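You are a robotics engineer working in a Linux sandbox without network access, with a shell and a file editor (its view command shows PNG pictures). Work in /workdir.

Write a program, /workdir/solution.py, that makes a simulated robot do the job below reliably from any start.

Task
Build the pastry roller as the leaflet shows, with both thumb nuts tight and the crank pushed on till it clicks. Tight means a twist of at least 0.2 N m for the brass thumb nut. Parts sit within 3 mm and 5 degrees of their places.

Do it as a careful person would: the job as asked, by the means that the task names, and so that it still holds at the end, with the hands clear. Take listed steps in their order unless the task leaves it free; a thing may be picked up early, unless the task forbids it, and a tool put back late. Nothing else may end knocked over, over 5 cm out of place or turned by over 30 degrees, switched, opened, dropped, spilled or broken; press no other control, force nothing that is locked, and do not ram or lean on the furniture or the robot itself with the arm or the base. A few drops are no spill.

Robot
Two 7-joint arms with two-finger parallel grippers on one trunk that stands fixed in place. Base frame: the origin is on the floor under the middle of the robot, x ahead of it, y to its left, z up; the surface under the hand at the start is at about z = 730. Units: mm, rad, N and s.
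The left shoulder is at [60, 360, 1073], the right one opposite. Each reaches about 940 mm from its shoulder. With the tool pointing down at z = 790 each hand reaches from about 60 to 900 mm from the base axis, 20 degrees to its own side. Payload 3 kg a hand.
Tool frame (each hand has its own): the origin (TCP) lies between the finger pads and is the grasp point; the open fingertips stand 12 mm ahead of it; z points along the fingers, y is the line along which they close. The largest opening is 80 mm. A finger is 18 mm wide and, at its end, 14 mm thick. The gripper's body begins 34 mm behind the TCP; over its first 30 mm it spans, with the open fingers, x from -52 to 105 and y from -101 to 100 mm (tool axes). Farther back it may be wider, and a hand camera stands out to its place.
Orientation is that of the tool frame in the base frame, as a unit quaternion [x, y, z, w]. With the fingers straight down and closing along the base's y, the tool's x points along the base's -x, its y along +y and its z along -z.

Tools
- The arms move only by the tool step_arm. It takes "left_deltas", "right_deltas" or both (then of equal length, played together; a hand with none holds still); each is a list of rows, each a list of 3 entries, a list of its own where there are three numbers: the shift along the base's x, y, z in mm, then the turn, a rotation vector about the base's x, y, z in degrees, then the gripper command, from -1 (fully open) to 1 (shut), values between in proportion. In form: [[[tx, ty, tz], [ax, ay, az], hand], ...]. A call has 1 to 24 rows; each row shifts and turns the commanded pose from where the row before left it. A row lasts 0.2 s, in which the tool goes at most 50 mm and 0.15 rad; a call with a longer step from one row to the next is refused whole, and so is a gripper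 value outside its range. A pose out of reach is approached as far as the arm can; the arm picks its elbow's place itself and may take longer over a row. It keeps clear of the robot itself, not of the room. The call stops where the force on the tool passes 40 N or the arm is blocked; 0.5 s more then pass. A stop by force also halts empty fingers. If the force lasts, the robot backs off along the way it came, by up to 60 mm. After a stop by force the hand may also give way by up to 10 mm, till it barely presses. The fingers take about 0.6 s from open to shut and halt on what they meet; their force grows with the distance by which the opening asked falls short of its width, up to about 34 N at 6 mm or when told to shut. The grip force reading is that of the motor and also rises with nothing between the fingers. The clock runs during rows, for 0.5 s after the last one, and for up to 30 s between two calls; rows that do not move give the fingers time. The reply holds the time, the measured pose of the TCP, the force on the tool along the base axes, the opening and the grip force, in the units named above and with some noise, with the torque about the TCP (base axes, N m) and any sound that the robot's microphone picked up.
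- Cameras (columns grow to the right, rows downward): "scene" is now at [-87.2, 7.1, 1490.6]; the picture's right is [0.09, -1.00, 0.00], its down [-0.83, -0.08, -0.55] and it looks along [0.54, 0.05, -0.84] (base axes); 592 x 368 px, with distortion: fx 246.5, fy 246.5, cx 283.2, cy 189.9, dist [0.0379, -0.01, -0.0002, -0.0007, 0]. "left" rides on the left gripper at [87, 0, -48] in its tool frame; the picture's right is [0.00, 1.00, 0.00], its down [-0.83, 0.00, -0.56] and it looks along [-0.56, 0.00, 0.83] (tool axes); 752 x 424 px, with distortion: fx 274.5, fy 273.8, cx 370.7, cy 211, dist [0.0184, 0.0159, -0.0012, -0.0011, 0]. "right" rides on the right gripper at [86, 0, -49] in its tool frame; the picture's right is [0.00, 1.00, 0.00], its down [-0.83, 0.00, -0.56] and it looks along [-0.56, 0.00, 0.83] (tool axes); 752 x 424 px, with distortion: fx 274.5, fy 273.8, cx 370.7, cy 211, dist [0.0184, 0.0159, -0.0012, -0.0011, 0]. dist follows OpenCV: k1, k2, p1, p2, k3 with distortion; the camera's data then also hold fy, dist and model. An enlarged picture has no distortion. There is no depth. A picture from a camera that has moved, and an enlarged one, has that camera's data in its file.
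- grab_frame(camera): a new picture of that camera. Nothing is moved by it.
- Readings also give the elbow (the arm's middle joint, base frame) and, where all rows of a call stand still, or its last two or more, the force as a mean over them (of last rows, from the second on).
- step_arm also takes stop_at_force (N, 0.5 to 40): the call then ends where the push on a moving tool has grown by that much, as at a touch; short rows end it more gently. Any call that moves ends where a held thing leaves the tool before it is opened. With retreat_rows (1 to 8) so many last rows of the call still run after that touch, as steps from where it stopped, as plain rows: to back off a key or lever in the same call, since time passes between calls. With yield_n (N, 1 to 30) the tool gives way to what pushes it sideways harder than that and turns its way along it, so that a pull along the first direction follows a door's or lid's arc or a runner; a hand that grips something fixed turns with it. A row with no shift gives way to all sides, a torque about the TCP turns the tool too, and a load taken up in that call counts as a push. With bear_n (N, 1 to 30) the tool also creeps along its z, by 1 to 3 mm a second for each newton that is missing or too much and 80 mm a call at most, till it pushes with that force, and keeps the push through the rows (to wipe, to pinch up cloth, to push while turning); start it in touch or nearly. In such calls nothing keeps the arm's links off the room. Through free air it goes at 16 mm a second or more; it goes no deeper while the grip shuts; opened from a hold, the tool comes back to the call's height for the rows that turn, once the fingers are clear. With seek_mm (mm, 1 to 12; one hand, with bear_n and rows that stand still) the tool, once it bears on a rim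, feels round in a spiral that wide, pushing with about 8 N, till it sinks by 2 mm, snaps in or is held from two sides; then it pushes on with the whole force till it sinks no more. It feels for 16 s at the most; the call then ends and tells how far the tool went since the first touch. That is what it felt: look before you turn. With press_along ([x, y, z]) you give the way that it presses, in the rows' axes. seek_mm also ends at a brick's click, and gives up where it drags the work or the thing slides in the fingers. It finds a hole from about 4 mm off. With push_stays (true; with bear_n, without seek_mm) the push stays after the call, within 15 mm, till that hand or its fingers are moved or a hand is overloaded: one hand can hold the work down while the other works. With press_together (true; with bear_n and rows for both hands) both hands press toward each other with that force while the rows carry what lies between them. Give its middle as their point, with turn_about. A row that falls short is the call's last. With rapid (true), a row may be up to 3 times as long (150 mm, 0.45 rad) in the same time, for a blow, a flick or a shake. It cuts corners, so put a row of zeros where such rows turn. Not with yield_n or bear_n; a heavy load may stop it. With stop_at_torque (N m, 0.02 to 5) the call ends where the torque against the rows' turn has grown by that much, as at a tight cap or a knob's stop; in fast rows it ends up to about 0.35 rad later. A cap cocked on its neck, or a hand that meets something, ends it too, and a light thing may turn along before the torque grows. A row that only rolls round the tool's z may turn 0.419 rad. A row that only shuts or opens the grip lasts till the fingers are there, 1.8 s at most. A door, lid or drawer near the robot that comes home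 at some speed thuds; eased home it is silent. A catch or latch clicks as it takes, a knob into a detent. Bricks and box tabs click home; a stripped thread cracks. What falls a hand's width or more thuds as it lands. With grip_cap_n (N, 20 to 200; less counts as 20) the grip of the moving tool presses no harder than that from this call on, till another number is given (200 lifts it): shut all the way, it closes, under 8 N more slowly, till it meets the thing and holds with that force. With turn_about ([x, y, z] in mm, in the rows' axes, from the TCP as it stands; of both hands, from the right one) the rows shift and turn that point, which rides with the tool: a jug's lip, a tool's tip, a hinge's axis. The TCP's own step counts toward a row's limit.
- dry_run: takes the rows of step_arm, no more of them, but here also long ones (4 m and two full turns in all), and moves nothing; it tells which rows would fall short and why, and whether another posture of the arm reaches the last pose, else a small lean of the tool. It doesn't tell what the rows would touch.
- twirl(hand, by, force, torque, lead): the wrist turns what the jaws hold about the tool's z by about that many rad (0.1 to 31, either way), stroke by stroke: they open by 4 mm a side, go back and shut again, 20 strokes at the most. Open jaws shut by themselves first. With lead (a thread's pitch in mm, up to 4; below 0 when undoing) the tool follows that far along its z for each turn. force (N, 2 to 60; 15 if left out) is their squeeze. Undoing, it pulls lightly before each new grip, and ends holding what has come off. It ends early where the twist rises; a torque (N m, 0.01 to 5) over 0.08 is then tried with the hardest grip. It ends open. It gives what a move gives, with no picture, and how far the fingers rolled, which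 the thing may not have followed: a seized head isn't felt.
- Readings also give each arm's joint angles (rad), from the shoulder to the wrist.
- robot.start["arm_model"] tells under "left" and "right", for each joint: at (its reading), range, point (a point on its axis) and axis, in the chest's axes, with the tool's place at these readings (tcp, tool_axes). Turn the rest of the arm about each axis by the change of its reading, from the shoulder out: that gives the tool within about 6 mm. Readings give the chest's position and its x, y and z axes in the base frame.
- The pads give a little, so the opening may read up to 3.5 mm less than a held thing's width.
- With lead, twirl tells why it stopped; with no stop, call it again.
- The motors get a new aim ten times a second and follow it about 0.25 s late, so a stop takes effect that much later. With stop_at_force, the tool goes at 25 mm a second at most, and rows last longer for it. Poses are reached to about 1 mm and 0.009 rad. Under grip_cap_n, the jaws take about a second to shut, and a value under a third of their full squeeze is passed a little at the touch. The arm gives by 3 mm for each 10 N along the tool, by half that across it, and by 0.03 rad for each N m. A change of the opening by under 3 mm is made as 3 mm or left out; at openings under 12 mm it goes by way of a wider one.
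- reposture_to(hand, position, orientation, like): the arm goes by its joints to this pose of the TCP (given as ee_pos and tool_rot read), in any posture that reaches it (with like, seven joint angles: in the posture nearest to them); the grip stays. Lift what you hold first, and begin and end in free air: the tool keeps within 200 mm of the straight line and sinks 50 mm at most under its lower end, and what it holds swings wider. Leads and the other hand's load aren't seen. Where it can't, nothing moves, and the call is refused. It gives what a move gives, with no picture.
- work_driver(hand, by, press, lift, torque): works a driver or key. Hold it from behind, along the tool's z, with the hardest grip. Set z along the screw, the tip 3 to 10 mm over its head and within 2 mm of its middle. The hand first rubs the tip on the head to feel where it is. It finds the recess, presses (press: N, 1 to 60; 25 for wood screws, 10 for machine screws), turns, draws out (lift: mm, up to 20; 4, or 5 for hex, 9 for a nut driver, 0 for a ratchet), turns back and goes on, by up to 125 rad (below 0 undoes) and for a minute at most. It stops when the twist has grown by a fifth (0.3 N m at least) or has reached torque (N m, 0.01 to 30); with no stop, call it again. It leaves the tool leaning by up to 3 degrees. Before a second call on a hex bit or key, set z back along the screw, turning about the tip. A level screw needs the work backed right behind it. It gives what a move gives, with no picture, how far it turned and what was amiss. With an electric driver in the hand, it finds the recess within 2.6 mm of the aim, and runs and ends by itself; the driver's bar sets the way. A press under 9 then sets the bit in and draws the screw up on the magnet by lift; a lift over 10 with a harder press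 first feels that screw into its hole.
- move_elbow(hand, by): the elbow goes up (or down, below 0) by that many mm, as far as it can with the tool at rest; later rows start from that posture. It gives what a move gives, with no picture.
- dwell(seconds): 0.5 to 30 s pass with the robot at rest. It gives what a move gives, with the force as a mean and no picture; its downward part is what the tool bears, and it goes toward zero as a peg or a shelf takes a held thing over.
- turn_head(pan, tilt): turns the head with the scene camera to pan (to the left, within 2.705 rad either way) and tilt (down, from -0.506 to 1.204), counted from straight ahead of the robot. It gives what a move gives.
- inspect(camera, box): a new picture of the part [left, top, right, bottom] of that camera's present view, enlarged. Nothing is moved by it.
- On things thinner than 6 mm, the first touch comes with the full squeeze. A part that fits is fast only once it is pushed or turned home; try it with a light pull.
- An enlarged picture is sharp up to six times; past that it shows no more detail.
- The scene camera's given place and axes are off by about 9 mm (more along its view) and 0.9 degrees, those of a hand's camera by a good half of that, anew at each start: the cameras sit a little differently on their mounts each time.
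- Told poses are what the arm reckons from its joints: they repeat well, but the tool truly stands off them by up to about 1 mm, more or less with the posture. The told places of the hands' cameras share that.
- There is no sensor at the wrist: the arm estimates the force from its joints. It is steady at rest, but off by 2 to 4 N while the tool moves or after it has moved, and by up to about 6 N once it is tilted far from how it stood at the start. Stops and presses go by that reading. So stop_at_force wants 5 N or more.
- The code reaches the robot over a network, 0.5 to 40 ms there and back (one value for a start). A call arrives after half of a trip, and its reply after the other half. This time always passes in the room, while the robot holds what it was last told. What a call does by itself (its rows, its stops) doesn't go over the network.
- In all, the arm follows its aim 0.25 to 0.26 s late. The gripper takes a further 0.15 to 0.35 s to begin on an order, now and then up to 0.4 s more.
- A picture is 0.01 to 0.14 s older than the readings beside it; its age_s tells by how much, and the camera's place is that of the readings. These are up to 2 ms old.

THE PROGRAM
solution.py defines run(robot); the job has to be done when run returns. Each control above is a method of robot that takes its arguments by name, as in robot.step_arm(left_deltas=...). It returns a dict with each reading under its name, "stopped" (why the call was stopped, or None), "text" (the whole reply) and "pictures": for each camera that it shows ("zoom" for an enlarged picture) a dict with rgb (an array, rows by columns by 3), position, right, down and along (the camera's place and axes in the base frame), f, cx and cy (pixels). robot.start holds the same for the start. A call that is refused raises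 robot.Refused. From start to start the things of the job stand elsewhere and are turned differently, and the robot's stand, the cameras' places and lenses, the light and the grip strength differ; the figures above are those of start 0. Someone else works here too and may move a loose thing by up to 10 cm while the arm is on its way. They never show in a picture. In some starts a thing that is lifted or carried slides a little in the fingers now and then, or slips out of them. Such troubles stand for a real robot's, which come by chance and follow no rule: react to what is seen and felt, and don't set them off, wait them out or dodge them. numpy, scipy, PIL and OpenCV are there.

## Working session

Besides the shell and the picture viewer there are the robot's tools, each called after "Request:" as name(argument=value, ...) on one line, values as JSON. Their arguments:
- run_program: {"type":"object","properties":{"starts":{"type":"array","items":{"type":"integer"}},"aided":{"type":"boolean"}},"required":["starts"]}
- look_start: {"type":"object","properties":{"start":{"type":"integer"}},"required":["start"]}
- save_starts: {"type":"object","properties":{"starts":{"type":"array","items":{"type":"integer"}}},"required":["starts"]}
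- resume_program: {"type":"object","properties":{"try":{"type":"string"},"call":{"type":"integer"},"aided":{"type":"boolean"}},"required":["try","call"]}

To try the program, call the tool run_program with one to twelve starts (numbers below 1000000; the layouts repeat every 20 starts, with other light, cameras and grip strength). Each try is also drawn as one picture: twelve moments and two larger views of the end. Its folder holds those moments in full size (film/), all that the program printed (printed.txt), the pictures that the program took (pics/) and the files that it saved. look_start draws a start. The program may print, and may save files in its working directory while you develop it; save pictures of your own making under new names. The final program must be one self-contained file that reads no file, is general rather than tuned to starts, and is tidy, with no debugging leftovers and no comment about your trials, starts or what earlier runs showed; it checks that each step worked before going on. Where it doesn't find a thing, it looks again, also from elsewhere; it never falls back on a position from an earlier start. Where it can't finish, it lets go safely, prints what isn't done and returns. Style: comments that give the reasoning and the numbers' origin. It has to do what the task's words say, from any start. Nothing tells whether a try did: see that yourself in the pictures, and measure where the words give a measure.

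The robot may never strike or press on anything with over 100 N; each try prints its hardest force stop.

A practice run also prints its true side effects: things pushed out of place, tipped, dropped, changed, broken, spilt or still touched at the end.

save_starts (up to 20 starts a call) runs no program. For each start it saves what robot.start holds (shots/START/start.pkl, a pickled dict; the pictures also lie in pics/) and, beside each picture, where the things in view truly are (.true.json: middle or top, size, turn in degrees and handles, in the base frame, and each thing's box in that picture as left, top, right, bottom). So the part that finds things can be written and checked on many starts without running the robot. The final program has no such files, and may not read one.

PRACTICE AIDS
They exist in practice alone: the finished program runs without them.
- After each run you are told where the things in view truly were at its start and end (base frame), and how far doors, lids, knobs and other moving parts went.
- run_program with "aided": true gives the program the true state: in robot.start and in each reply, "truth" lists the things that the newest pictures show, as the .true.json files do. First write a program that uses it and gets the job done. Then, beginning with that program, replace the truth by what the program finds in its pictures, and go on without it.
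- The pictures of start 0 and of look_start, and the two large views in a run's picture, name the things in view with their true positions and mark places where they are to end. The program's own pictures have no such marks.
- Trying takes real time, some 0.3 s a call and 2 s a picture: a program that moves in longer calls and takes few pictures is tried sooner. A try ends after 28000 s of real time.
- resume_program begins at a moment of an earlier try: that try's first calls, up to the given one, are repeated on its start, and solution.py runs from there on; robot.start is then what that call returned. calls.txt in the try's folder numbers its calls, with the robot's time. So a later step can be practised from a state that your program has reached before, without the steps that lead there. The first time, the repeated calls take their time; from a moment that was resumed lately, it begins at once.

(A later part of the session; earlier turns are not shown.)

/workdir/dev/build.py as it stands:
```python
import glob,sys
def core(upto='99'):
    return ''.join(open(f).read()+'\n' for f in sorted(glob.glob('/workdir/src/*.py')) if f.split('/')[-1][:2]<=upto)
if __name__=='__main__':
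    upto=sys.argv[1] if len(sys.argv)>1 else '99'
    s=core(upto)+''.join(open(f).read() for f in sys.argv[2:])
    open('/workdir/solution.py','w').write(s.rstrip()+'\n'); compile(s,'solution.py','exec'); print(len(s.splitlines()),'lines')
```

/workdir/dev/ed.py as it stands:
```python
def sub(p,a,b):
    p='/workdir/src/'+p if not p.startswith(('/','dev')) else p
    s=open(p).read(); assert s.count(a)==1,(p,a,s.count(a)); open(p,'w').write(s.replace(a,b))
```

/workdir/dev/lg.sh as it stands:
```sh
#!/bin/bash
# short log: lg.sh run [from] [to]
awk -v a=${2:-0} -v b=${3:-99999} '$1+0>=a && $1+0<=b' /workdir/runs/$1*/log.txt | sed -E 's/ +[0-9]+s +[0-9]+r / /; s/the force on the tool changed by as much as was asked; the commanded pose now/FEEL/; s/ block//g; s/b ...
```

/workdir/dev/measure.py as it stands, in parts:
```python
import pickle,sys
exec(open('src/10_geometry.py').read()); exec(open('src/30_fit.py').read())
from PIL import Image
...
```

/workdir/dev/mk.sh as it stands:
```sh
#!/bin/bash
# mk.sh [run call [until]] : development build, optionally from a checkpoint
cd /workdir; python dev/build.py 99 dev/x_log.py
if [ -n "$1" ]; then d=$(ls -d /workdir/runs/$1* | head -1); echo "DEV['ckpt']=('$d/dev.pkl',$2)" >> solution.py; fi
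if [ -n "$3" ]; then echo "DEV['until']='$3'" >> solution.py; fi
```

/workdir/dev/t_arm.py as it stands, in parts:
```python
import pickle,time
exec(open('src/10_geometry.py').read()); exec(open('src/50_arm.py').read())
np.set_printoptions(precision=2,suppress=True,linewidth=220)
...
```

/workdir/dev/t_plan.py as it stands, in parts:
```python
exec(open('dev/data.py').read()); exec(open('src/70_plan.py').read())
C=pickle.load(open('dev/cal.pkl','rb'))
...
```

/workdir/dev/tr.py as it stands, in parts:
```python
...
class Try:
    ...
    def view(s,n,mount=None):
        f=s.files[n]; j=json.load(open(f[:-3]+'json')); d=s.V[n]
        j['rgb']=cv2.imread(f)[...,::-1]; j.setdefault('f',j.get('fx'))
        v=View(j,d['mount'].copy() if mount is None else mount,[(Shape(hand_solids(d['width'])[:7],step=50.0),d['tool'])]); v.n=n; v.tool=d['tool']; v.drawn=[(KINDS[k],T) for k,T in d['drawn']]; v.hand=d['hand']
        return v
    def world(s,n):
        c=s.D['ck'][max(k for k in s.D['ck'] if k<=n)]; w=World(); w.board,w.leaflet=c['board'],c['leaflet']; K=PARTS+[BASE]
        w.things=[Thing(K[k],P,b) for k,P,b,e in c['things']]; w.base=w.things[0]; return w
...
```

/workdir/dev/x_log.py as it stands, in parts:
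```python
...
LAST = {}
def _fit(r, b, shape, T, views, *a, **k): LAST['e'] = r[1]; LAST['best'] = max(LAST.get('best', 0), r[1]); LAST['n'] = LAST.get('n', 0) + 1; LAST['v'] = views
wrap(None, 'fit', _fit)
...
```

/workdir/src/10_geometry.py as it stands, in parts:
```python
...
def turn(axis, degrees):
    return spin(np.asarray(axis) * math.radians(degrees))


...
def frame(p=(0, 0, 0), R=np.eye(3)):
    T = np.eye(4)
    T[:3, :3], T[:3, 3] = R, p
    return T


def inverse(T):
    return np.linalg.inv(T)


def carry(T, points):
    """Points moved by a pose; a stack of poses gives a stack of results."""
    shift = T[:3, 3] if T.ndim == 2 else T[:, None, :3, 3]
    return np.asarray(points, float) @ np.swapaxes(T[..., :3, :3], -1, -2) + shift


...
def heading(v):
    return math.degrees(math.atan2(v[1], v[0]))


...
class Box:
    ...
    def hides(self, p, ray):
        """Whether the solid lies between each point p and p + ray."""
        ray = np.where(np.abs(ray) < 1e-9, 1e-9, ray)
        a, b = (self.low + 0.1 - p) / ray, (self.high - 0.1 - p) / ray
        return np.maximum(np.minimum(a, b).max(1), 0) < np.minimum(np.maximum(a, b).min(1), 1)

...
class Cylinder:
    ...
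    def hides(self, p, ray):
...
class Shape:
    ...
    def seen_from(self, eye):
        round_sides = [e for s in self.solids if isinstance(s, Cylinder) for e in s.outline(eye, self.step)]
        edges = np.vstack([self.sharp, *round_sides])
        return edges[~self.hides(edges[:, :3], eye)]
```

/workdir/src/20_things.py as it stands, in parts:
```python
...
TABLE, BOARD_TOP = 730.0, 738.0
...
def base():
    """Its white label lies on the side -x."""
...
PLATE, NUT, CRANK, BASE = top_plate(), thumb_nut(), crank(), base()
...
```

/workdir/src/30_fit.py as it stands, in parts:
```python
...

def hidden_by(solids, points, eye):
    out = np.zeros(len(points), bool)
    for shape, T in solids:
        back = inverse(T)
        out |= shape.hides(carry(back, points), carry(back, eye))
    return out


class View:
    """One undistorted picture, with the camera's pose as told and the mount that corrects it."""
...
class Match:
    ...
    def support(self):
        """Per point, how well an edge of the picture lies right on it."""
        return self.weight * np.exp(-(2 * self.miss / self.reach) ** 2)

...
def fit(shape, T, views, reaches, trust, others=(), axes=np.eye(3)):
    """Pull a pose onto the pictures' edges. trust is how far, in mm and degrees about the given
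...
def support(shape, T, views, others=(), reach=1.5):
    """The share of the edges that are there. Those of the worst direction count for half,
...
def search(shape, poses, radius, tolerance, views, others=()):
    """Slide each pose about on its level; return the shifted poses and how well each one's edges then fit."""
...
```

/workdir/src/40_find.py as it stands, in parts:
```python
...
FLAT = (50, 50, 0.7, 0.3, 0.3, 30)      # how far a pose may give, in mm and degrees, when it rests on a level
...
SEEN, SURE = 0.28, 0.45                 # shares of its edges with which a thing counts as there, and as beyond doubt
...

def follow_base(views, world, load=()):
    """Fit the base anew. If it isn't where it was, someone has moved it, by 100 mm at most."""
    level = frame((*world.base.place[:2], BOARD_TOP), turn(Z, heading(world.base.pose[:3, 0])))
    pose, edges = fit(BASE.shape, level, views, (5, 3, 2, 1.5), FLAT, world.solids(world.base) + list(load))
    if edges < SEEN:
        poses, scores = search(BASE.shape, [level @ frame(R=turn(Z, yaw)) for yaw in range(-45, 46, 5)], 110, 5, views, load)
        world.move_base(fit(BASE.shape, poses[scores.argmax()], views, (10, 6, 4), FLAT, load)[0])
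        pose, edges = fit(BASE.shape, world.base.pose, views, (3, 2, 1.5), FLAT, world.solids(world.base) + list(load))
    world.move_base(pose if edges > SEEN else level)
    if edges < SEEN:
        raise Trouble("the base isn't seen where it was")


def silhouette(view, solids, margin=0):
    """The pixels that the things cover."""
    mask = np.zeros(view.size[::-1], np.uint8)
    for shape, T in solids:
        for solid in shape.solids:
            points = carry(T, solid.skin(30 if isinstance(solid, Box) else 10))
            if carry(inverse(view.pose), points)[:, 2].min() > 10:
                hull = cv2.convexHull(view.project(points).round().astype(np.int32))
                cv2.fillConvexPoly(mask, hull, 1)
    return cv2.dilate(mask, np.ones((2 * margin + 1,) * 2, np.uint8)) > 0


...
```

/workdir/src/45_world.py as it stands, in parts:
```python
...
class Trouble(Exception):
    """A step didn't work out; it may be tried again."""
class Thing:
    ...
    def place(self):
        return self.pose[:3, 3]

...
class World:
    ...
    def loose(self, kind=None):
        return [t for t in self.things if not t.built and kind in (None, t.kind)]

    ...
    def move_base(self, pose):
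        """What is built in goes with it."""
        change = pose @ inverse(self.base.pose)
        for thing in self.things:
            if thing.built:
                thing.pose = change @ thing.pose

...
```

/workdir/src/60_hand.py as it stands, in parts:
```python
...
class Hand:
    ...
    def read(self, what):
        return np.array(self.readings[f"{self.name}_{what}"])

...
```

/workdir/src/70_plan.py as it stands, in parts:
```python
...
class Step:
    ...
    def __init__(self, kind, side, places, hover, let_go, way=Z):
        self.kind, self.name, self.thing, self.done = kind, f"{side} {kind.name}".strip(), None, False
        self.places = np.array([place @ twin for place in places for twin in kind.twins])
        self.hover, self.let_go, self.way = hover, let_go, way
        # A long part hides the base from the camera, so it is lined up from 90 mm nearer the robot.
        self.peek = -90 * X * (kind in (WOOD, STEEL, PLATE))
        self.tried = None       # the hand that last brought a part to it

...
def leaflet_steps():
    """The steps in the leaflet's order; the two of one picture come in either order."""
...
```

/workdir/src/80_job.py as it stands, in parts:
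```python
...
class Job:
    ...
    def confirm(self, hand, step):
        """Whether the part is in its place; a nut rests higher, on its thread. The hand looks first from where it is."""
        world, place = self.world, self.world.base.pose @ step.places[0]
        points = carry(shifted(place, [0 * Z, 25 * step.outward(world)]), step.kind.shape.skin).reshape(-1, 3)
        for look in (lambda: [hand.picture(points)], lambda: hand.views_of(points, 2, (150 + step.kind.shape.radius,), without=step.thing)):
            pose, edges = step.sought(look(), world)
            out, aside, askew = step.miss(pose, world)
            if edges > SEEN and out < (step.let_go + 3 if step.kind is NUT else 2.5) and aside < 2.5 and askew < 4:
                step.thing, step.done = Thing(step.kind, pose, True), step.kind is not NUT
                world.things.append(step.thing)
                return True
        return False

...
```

View /workdir/runs/023_start1/film.png

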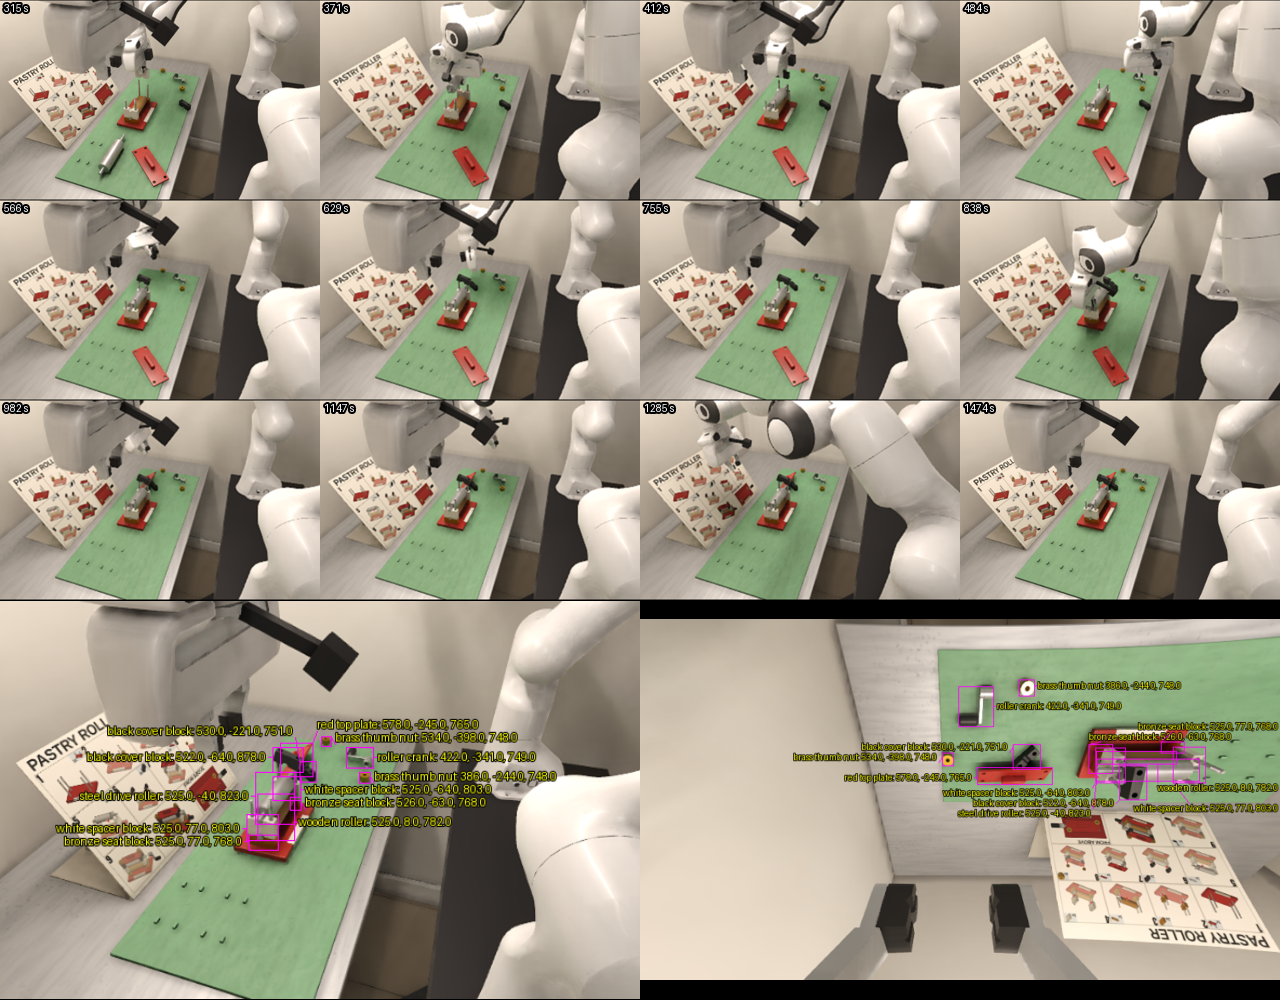

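```bash
cd /workdir && export OMP_NUM_THREADS=1 && python dev/tr.py 023_start1 640 641r 588r 654r; sed -n 583,593p runs/023_start1/calls.txt; tail -1 runs/023_start1/log.txt
```

```text
583 852.8 s step_arm
584 853.6 s reposture_to
585 854.7 s reposture_to
586 855.7 s reposture_to
587 855.7 s inspect
588 856.4 s step_arm
589 859.4 s step_arm
590 860.5 s step_arm
591 861.6 s step_arm
592 863.1 s step_arm
593 864.5 s reposture_to
1041  1474s  1402r endTraceback (most recent call last):
  File "/workdir/dev/tr.py", line 34, in <module>
    v=t.view(int(n.rstrip('r'))); im=draw(v,[] if n.endswith('r') else [(k.shape,T) for k,T in v.drawn]); cv2.putText(im,n,(5,20),0,0.7,(255,255,0),2); ims.append(im)
  File "/workdir/dev/tr.py", line 13, in view
    f=s.files[n]; j=json.load(open(f[:-3]+'json')); d=s.V[n]
      ~~~~~~~^^^
KeyError: 588
```

View /tmp/a.png

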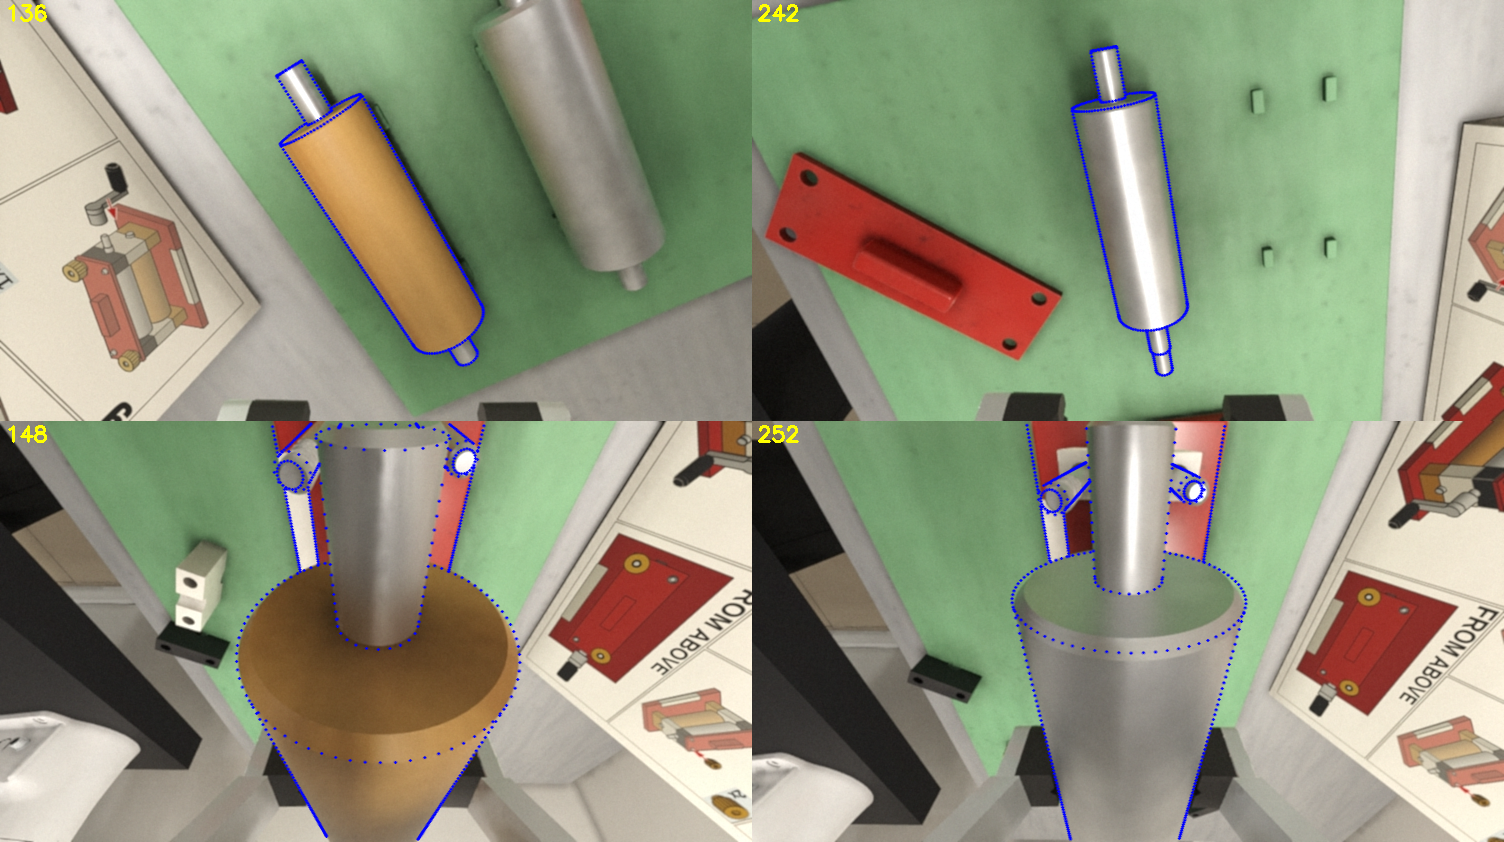

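```bash
cd /workdir && export OMP_NUM_THREADS=1 && python dev/tr.py 023_start1 640 641r 587r 654r
```

```text
(no output)
```

View /tmp/a.png

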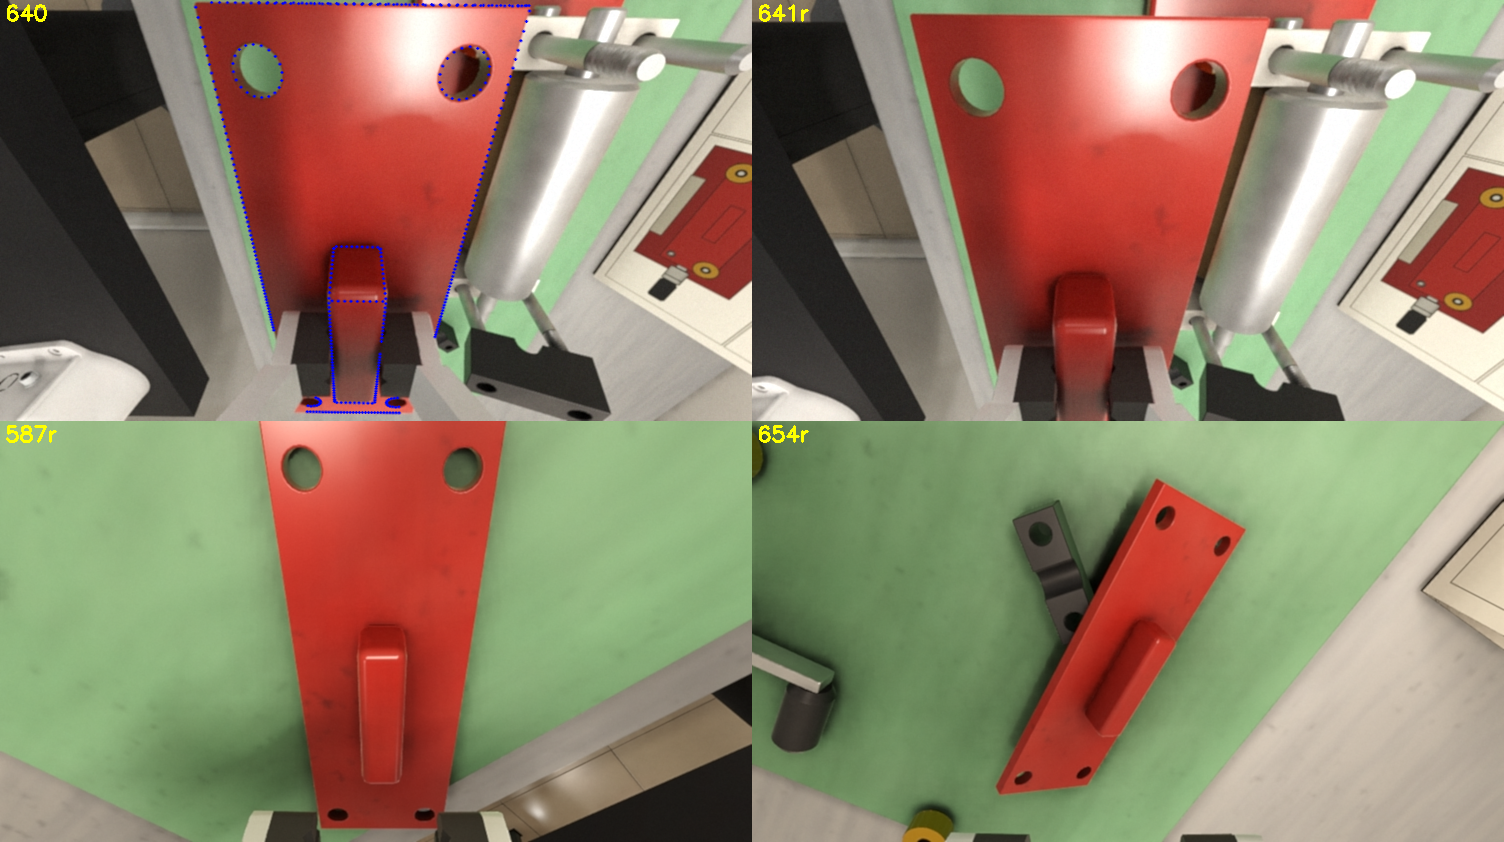

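```bash
cd /workdir && export OMP_NUM_THREADS=1 && python - <<'E'
exec(open('dev/ed.py').read())
sub('10_geometry.py','''        edges = np.vstack([self.sharp, *round_sides])
        return edges[~self.hides(edges[:, :3], eye)]
''','''        edges = np.vstack([self.sharp, *round_sides])
        return edges[~self.hides(edges[:, :3], eye)]


def hidden_by(solids, points, eye):
    """Which points these shapes, each with its pose, hide from the eye."""
    out = np.zeros(len(points), bool)
    for shape, T in solids:
        back = inverse(T)
        out |= shape.hides(carry(back, points), carry(back, eye))
    return out


class Assembly:
    """Shapes with their poses, seen as one. Those after the first have some play, so fewer of their points count."""

    def __init__(self, solids):
        self.solids = solids

    def seen_from(self, eye):
        seen = [(shape.seen_from(carry(inverse(T), eye))[::3 if k else 1], T) for k, (shape, T) in enumerate(self.solids)]
        edges = np.vstack([np.hstack([carry(T, e[:, :3]), e[:, 3:] @ T[:3, :3].T]) for e, T in seen])
        return edges[~hidden_by(self.solids, edges[:, :3], eye)]
''')
sub('30_fit.py','''def hidden_by(solids, points, eye):
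    out = np.zeros(len(points), bool)
    for shape, T in solids:
        back = inverse(T)
        out |= shape.hides(carry(back, points), carry(back, eye))
    return out


''','')
s=open('src/40_find.py').read()
a=s.index('def follow_base('); b=s.index('def silhouette(')
s=s[:a]+'''def follow_base(views, world, load=()):
    """Fit the base anew, with what is built on it. If it isn't where it was, someone has moved it, by 100 mm at most."""
    whole = Assembly([(t.kind.shape, inverse(world.base.pose) @ t.pose) for t in world.things if t.built])
    others = [t.solid for t in world.loose()] + list(load)
    level = frame((*world.base.place[:2], BOARD_TOP), turn(Z, heading(world.base.pose[:3, 0])))
    pose, edges = fit(whole, level, views, (5, 3, 2, 1.5), FLAT, others)
    if edges < SEEN:
        poses, scores = search(whole, [level @ frame(R=turn(Z, yaw)) for yaw in range(-45, 46, 5)], 110, 5, views, load)
        pose, edges = fit(whole, poses[scores.argmax()], views, (10, 6, 4, 3, 2, 1.5), FLAT, others)
    if edges < SEEN:
        raise Trouble("the base isn't seen where it was")
    world.move_base(pose)


'''+s[b:]
open('src/40_find.py','w').write(s)
sub('70_plan.py','''from 90 mm nearer the robot.
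        self.peek = -90 * X''','''from 75 mm nearer the robot.
        self.peek = -75 * X''')
sub('80_job.py','''                step.thing, step.done = Thing(step.kind, pose, True), step.kind is not NUT
''','''                # The rods hold most parts closer to their places than a picture tells.
                step.thing, step.done = Thing(step.kind, pose if step.kind in (NUT, CRANK) else place, True), step.kind is not NUT
''')
E
cat > /tmp/q2.py <<'E'
exec(open('/workdir/dev/tr.py').read().split("if __name__")[0])
t=Try('020_start1')
def nominal(w):
    S=[s for g in leaflet_steps() for s in g]
    for th in w.things:
        if th.built and th.kind is not BASE:
            c=[w.base.pose@s.places[0] for s in S if s.kind is th.kind]; th.pose=min(c,key=lambda T:np.linalg.norm(T[:3,3]-th.place))
for n in (123,148,178,206,252,349,565):
    w=t.world(n); nominal(w); vs=[t.view(n),t.view(n+1)]; load=[(k.shape,T) for k,T in vs[0].drawn if k is not BASE]; old=[T for k,T in vs[0].drawn if k is BASE][0]
    whole=Assembly([(x.kind.shape,inverse(w.base.pose)@x.pose) for x in w.things if x.built]); t0=time.time()
    follow_base(vs,w,load); T=w.base.pose
    print(n,vs[0].hand,'old',carry(old,[(0,70,137),(0,-70,137)]).ravel(),'new',carry(T,[(0,70,137),(0,-70,137)]).ravel(),'%.2f %.1fs'%(support(whole,T,vs,load),time.time()-t0))
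E
python /tmp/q2.py; sed -i "s/^def _fit(r, b, shape, T, views/def _fit(r, b, shape, T, views/" dev/x_log.py; bash dev/mk.sh
```

```text
123 right old [522.92  78.19 874.68 523.92 -61.8  874.81] new [522.89  78.21 874.68 523.92 -61.78 874.8 ] 0.69 0.1s
148 left old [525.35  76.95 875.51 524.7  -63.05 875.65] new [525.29  76.98 875.53 524.68 -63.01 875.65] 0.41 0.1s
178 left old [526.13  77.18 874.64 525.92 -62.82 874.35] new [526.33  77.14 874.71 526.01 -62.86 874.44] 0.70 0.1s
206 right old [523.78  78.24 875.12 525.03 -61.75 875.88] new [523.59  78.16 874.83 524.84 -61.83 875.34] 0.63 0.1s
252 left old [524.5   77.04 875.45 527.77 -62.92 875.39] new [525.35  77.51 875.42 524.22 -62.48 875.37] 0.54 0.1s
349 left old [525.95  76.87 875.1  525.28 -63.12 874.99] new [525.94  76.77 875.3  526.09 -63.23 875.58] 0.59 0.2s
565 left old [526.    77.44 874.72 525.81 -62.56 874.51] new [525.92  77.76 874.74 525.69 -62.24 874.77] 0.58 0.2s
1863 lines
```

Request:
run_program(starts=[20,23,24,26])

```text
start 20: the program ran to its end; ended at 508 s after 328 calls; force stops 0; side effects: none; picture: runs/024_start20/film.png
truly, at the start (base frame, mm): bronze seat block middle [572.0, -419.0, 744.0], turned 104.0 degrees; bronze seat block middle [464.0, -395.0, 744.0], turned 107.0 degrees; white spacer block middle [290.0, 104.0, 759.0], turned 147.0 degrees; white spacer block middle [322.0, 1.0, 759.0], turned -59.0 degrees; black cover block middle [262.0, -101.0, 751.0], turned 158.0 degrees; black cover block middle [534.0, -108.0, 751.0], turned -175.0 degrees; wooden roller middle [511.0, 312.0, 758.0], turned 180.0 degrees; steel drive roller middle [421.0, 301.0, 758.0], turned 180.0 degrees; red top plate middle [303.0, 296.0, 750.0], turned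 45.0 degrees; brass thumb nut middle [336.0, -110.0, 748.0], turned 73.0 degrees; brass thumb nut middle [529.0, 6.0, 748.0], turned -50.0 degrees; roller crank middle [321.0, -291.0, 749.0], turned 0.0 degrees; roller base middle [425.0, 57.0, 806.0], turned -90.0 degrees; green prep board middle [395.0, 37.0, 737.0], turned -90.0 degrees; roller leaflet middle [696.0, -39.0, 863.0], turned -90.0 degrees
truly, at the end (base frame, mm): bronze seat block middle [425.0, -13.0, 768.0], turned 89.0 degrees; bronze seat block middle [425.0, 127.0, 768.0], turned 90.0 degrees; white spacer block middle [425.0, 127.0, 803.0], turned 90.0 degrees; white spacer block middle [425.0, -14.0, 803.0], turned -91.0 degrees; black cover block middle [426.0, -13.0, 836.0], turned 89.0 degrees; black cover block middle [425.0, 127.0, 836.0], turned -89.0 degrees; wooden roller middle [426.0, 57.0, 782.0], turned -180.0 degrees; steel drive roller middle [425.0, 46.0, 823.0], turned -180.0 degrees; red top plate middle [303.0, 296.0, 750.0], turned 45.0 degrees; brass thumb nut middle [336.0, -110.0, 748.0], turned 73.0 degrees; brass thumb nut middle [529.0, 6.0, 748.0], turned -50.0 degrees; roller crank middle [321.0, -291.0, 749.0], turned 0.0 degrees
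Trying again: reposture_to was refused: it found no way there; nothing moved.
Trying again: reposture_to was refused: it found no way there; nothing moved.
Trying again: reposture_to was refused: it found no way there; nothing moved.
Trying again: reposture_to was refused: it found no way there; nothing moved.
Trying again: reposture_to was refused: it found no way there; nothing moved.
Trying again: reposture_to was refused: it found no way there; nothing moved.
Trying again: reposture_to was refused: it found no way there; nothing moved.
Trying again: reposture_to was refused: it found no way there; nothing moved.
Trying again: reposture_to was refused: it found no way there; nothing moved.
Trying again: reposture_to was refused: it found no way there; nothing moved.
Trying again: reposture_to was refused: it found no way there; nothing moved.
Trying again: reposture_to was refused: it found no way there; nothing moved.
Trying again: reposture_to was refused: it found no way there; nothing moved.
Trying again: reposture_to was refused: it found no way there; nothing moved.
Not done: top plate, left thumb nut, right thumb nut, crank.

start 23: the program ran to its end; ended at 1045 s after 493 calls; force stops 0; side effects: none; picture: runs/024_start23/film.png
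truly, at the start (base frame, mm): bronze seat block middle [381.0, 33.0, 752.0], turned -176.0 degrees; bronze seat block middle [562.0, -100.0, 752.0], turned -61.0 degrees; white spacer block middle [375.0, 135.0, 759.0], turned 5.0 degrees; white spacer block middle [273.0, -34.0, 757.0], turned 66.0 degrees; black cover block middle [495.0, -98.0, 751.0], turned -178.0 degrees; black cover block middle [294.0, -95.0, 751.0], turned 95.0 degrees; wooden roller middle [561.0, 312.0, 758.0], turned -180.0 degrees; steel drive roller middle [471.0, 301.0, 758.0], turned 180.0 degrees; red top plate middle [317.0, 294.0, 750.0], turned -81.0 degrees; brass thumb nut middle [603.0, -257.0, 748.0], turned 124.0 degrees; brass thumb nut middle [575.0, -316.0, 748.0], turned 131.0 degrees; roller crank middle [372.0, -291.0, 749.0], turned 0.0 degrees; roller base middle [475.0, 57.0, 806.0], turned -90.0 degrees; green prep board middle [445.0, 37.0, 737.0], turned -90.0 degrees; roller leaflet middle [766.0, -3.0, 863.0], turned -93.0 degrees
truly, at the end (base frame, mm): bronze seat block middle [475.0, -13.0, 768.0], turned 89.0 degrees; bronze seat block middle [475.0, 127.0, 768.0], turned -90.0 degrees; white spacer block middle [475.0, 127.0, 803.0], turned 90.0 degrees; white spacer block middle [475.0, -14.0, 803.0], turned 90.0 degrees; black cover block middle [475.0, 127.0, 836.0], turned 90.0 degrees; black cover block middle [475.0, -13.0, 836.0], turned 90.0 degrees; wooden roller middle [476.0, 56.0, 782.0], turned 180.0 degrees; steel drive roller middle [476.0, 46.0, 823.0], turned -180.0 degrees; red top plate middle [476.0, 57.0, 861.0], turned -90.0 degrees; brass thumb nut middle [455.0, 127.0, 865.0], turned -163.0 degrees; brass thumb nut middle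 [495.0, -13.0, 865.0], turned 12.0 degrees; roller crank middle [476.0, -64.0, 797.0], turned 14.0 degrees
The pastry roller is built.

start 24: the program ran to its end; ended at 906 s after 443 calls; force stops 0; side effects: none; picture: runs/024_start24/film.png
truly, at the start (base frame, mm): bronze seat block middle [545.0, -9.0, 752.0], turned 148.0 degrees; bronze seat block middle [579.0, -284.0, 749.0], turned -30.0 degrees; white spacer block middle [241.0, -228.0, 759.0], turned -160.0 degrees; white spacer block middle [400.0, -376.0, 759.0], turned 22.0 degrees; black cover block middle [459.0, -299.0, 751.0], turned 119.0 degrees; black cover block middle [414.0, -219.0, 751.0], turned -79.0 degrees; wooden roller middle [511.0, 262.0, 758.0], turned 180.0 degrees; steel drive roller middle [421.0, 251.0, 758.0], turned 180.0 degrees; red top plate middle [292.0, 174.0, 750.0], turned -19.0 degrees; brass thumb nut middle [357.0, -149.0, 748.0], turned 35.0 degrees; brass thumb nut middle [247.0, -387.0, 748.0], turned -150.0 degrees; roller crank middle [321.0, -341.0, 749.0], turned 0.0 degrees; roller leaflet middle [718.0, 26.0, 863.0], turned -86.0 degrees; roller base middle [425.0, 7.0, 806.0], turned -90.0 degrees; green prep board middle [395.0, -13.0, 737.0], turned -90.0 degrees
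truly, at the end (base frame, mm): bronze seat block middle [426.0, 77.0, 768.0], turned -90.0 degrees; bronze seat block middle [425.0, -64.0, 768.0], turned -90.0 degrees; white spacer block middle [425.0, -64.0, 803.0], turned -90.0 degrees; white spacer block middle [426.0, 77.0, 803.0], turned -90.0 degrees; black cover block middle [426.0, 77.0, 836.0], turned -90.0 degrees; black cover block middle [425.0, -64.0, 836.0], turned 90.0 degrees; wooden roller middle [425.0, 7.0, 782.0], turned 179.0 degrees; steel drive roller middle [426.0, -3.0, 823.0], turned 179.0 degrees; red top plate middle [425.0, 6.0, 861.0], turned -90.0 degrees; brass thumb nut middle [445.0, -63.0, 865.0], turned -83.0 degrees; brass thumb nut middle [247.0, -387.0, 748.0], turned -150.0 degrees; roller crank middle [321.0, -341.0, 749.0], turned 0.0 degrees
Trying again: the right camera's pictures of the base don't agree.
Trying again: the steel roller isn't where it was.
Trying again: the left camera can't get there.
Trying again: the left camera can't get there.
Trying again: the left camera can't get there.
Trying again: the left camera can't get there.
Trying again: the left camera can't get there.
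Trying again: the left camera can't get there.
Trying again: the left camera can't get there.
Trying again: the left camera can't get there.
Trying again: the left camera can't get there.
Trying again: the left camera can't get there.
Trying again: the left camera can't get there.
Trying again: the left camera can't get there.
Not done: left thumb nut, crank.

start 26: the program ran to its end; ended at 1417 s after 666 calls; force stops 0; side effects: none; picture: runs/024_start26/film.png
truly, at the start (base frame, mm): bronze seat block middle [579.0, -314.0, 749.0], turned 91.0 degrees; bronze seat block middle [338.0, -93.0, 752.0], turned 6.0 degrees; white spacer block middle [573.0, -379.0, 757.0], turned -147.0 degrees; white spacer block middle [526.0, -209.0, 759.0], turned 15.0 degrees; black cover block middle [232.0, -64.0, 751.0], turned 124.0 degrees; black cover block middle [380.0, -412.0, 751.0], turned 119.0 degrees; wooden roller middle [511.0, 262.0, 758.0], turned 180.0 degrees; steel drive roller middle [421.0, 251.0, 758.0], turned 180.0 degrees; red top plate middle [279.0, 179.0, 750.0], turned -26.0 degrees; brass thumb nut middle [396.0, -137.0, 748.0], turned -61.0 degrees; brass thumb nut middle [503.0, -313.0, 748.0], turned 99.0 degrees; roller crank middle [321.0, -341.0, 749.0], turned 0.0 degrees; roller leaflet middle [716.0, 40.0, 863.0], turned -94.0 degrees; roller base middle [425.0, 7.0, 806.0], turned -90.0 degrees; green prep board middle [395.0, -13.0, 737.0], turned -90.0 degrees
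truly, at the end (base frame, mm): bronze seat block middle [425.0, 78.0, 768.0], turned 90.0 degrees; bronze seat block middle [425.0, -62.0, 768.0], turned -89.0 degrees; white spacer block middle [424.0, -62.0, 803.0], turned 90.0 degrees; white spacer block middle [425.0, 78.0, 803.0], turned 90.0 degrees; black cover block middle [424.0, -63.0, 836.0], turned -90.0 degrees; black cover block middle [424.0, 77.0, 836.0], turned 90.0 degrees; wooden roller middle [425.0, 7.0, 782.0], turned 180.0 degrees; steel drive roller middle [425.0, -3.0, 823.0], turned 180.0 degrees; red top plate middle [424.0, 8.0, 861.0], turned -90.0 degrees; brass thumb nut middle [445.0, -63.0, 865.0], turned -125.0 degrees; brass thumb nut middle [404.0, 77.0, 865.0], turned 152.0 degrees; roller crank middle [424.0, -113.0, 797.0], turned 175.0 degrees
Trying again: the white spacer block has slipped out.
Trying again: the thumb nut has slipped out.
The pastry roller is built.
```

```bash
cd /workdir; for s in 20 23 24 26; do tail -1 runs/024_start$s/log.txt; done; bash dev/lg.sh 024_start23 69 | grep -v ckpt | grep -v "plan \|locate\|taken" | cut -c1-130
```

```text
 314   508s   758r end
 493  1045s  2192r end
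 443   906s  1746r end
 664  1417s  2800r end
 73 base [-0.6 -1.1 -2.] [-0. -0.2 0.2] edges 0.60
 73 survey wooden [562 314 759]; steel [471 313 759]; top pl [318 295 739]; crank [343 -259 748]; bronze [380 33 752]; bronze [561
 92 load [-1.7 -1.1 0.2] [-0.3 -0.1 -0.1] edges 0.87 fits 1 w 17.9
 93 base [-0. -0.4 -0.1] [0.1 0.4 -0.4] edges 0.74
 97 load [0. 0.1 0.2] [0.3 0. 0.2] edges 0.84 fits 1 w 17.9
 97 slide_in True miss [62.3 0.8 0.4] F [2.6 -1.5 -0.2]
 100 sought right bronze [-1.2 0.4 0.8] edges 0.79 [100]
 119 load [0.5 0.5 -0.3] [-0.1 -0.4 0.2] edges 0.79 fits 1 w 57.7
 120 base [-0.9 0.2 0.4] [-0.1 -0.1 -0.1] edges 0.68
 124 load [-0. 0.3 0.3] [-0. 0.2 0.3] edges 0.76 fits 1 w 57.7
 124 slide_in True miss [63.4 0.6 0.3] F [-1.2 3.7 0.9]
 127 sought left bronze [-1.4 0.6 0.4] edges 0.70 [127]
 144 load [-1.2 0.3 1.3] [0. 0.9 0.1] edges 0.64 fits 1 w 39.3
 145 base [1.3 1. 1.5] [-0.1 0.2 0.2] edges 0.76
 152 load [0.4 -0. 0.1] [-0. -0.2 -0.] edges 0.67 fits 1 w 39.3
 152 slide_in True miss [0.3 1.3 0.2] F [-1. 0. 2.8]
 155 sought wooden roller [0.6 0.9 0.2] edges 0.72 [155]
 175 load [-0.2 -0.8 0.4] [0. -0.1 -0.3] edges 0.78 fits 1 w 17.6
 176 base [0.3 0.3 -0.4] [0.1 -0.4 -0.] edges 0.62
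 181 load [0.3 -0.4 0.3] [0.1 0. 0.3] edges 0.80 fits 1 w 17.6
 181 slide_in True miss [23.3 0.6 0.1] F [0.7 -0.1 1.6]
 184 sought right white [0.5 0.6 0.4] edges 0.78 [184]
 205 load [1.7 0.4 -0.2] [0.3 -0.3 -0.1] edges 0.64 fits 1 w 58.0
 206 base [-1.8 -1.2 -1.5] [-0.1 0.2 -0.3] edges 0.65
 211 load [-0.2 0. -0.5] [-0. 0.2 0.2] edges 0.63 fits 1 w 58.0
 211 slide_in True miss [22.5 0.5 0.4] F [-2.6 -1.8 4.4]
 214 sought left white [-0.2 0.5 0.4] edges 0.77 [214]
 231 load [0.6 0. 0.1] [0. -0.3 -0.1] edges 0.60 fits 1 w 39.3
 232 base [1.3 1.1 2.1] [-0. 0.3 0.2] edges 0.70
 238 load [-0.3 0.2 0.] [-0. 0. 0.2] edges 0.59 fits 1 w 39.3
 238 slide_in True miss [0. 0.1 0.3] F [0. 0.5 1.1]
 241 sought steel roller [0.1 0.3 0.4] edges 0.55 [241]
 261 load [-1. -0.7 0.2] [-0.5 -0.6 -0.5] edges 0.76 fits 1 w 17.6
 262 base [0.6 -0.4 -0.1] [0. -0.3 0.2] edges 0.61
 264 * step_arm left stopped in row 14 (left hand): FEEL l [476.3 -13.2 895.4] [0.2 -0.8 1.1] 
 265 * step_arm left stopped in row 4 (left hand): it sank and bears again, or is held from two sides; the commanded pose is now t
 267 load [0.7 -0.5 -0.4] [0.1 -0.1 0.2] edges 0.73 fits 1 w 17.6
 267 slide_in True miss [12.1 1.3 0.2] F [-0.3 -2. 0.2]
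 270 sought right black [-0.3 0.8 1.] edges 0.79 [270]
 294 load [0.3 -0.7 -0.7] [-0.5 -0. 0.] edges 0.87 fits 1 w 18.1
 295 base [-0.9 -0.5 -1.9] [0.2 -0. -0.1] edges 0.66
 299 load [-0.2 -0.4 0.5] [0.4 -0.1 0.1] edges 0.76 fits 1 w 18.1
 299 slide_in True miss [14.1 0.6 0.5] F [3. -0.7 0.6]
 302 sought left black [-0.6 0.4 0.6] edges 0.71 [302]
 321 load [0.3 0.5 -0.8] [-0.1 -0.2 0.2] edges 0.71 fits 1 w 13.7
 322 base [-0.1 -0.7 -0.2] [-0.3 -0.1 -0.1] edges 0.59
 327 load [-0.2 0.1 0.2] [0.3 -0.1 0.] edges 0.74 fits 1 w 13.7
 327 slide_in True miss [0.3 0.6 0.6] F [0.1 0. -1.]
 330 sought top plate [-0.5 0.6 0.9] edges 0.68 [330]
 350 load [-1.3 -0.8 0.5] [-0.7 1.1 0.] edges 0.64 fits 1 w 24.6
 351 base [-0. -0.2 0.7] [0. 0.4 0.1] edges 0.53
 353 * step_arm right stopped in row 15 (right hand): FEEL [494.5 -12.1 890.2] [-1. -0.6 -0.4] 
 354 * step_arm right stopped in row 4 (right hand): it sank and bears again, or is held from two sides; the commanded pose is now
 355 load [-0.7 -0.2 0.] [0.2 -0.1 -0.] edges 0.75 fits 1 w 24.6
 355 slide_in True miss [7.1 0.8 0.2] F [-0.3 -0.2 -1.2]
 358 sought right thumb nut [6.8 0.4 0.2] edges 0.83 [358]
 361 sought right thumb nut [7.2 1. 0.5] edges 0.83 [361]
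 364 twirl 18.85 [495.1 -12.7 877.8] [-0.3 -0.3 0.6]
 365 sought right thumb nut [3.9 0.6 1.1] edges 0.78 [365]
 368 twirl 15.708 [495. -12.8 875.3] [-0.7 -0.9 0.1]
 369 sought right thumb nut [0.8 0.6 1.] edges 0.80 [369]
 372 * twirl right the twist at the wrist rose to the torque asked for [495.1 -12.6 874.9] [-2. -0.5 0.4] 3.211
 373 sought right thumb nut [-0.4 0.6 0.3] edges 0.82 [373]
 393 load [-3. 1.2 1.1] [0.6 -0.2 0.] edges 0.70 fits 1 w 24.6
 394 base [-0.6 0.1 -0.6] [0.2 -0.2 0.1] edges 0.57
 396 * step_arm right stopped in row 15 (right hand): FEEL [456.7 127.2 891.1] [-1.4 0.5 -0.9] 
 397 * step_arm right stopped in row 4 (right hand): it sank and bears again, or is held from two sides; the commanded pose is now
 398 load [1. 0.3 -0.4] [0.1 0.4 -0.] edges 0.77 fits 1 w 24.6
 398 slide_in True miss [7.6 0.5 0.7] F [-1. -0.4 1.]
 401 sought left thumb nut [7.7 0.5 0.6] edges 0.79 [401]
 404 sought left thumb nut [7.6 0.8 0.9] edges 0.84 [404]
 407 twirl 18.85 [454.7 127.5 878.3] [-1. -0.6 -1.5]
 408 sought left thumb nut [4.2 0.8 0.8] edges 0.79 [408]
 411 twirl 15.708 [454.9 126.8 874.4] [0.9 0.3 -0.7]
 412 sought left thumb nut [0.9 0.7 0.7] edges 0.83 [412]
 415 * twirl right the twist at the wrist rose to the torque asked for [454.9 127.1 873.4] [-1.3 -0.5 -0.1] 3.211
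 416 sought left thumb nut [0.4 0.4 1.] edges 0.81 [416]
 437 load [1.4 0.4 0.1] [0. 0.1 -0.2] edges 0.59 fits 1 w 21.1
 438 base [0.3 0.4 0.2] [0.2 0.1 0.1] edges 0.65
 441 load [-0.2 0.1 -0.2] [-0.1 -0. -0.] edges 0.59 fits 1 w 21.1
 441 slide_in True miss [1.2 0. 0.2] F [-0.4 -0.7 0.5]
 474 * step_arm right snap [475.7 -35.6 829.7] [-4.3 -17.8 1.8] 
 491 sought crank [0.9 0.3 0.4] edges 0.57 [491]
 493 end
```

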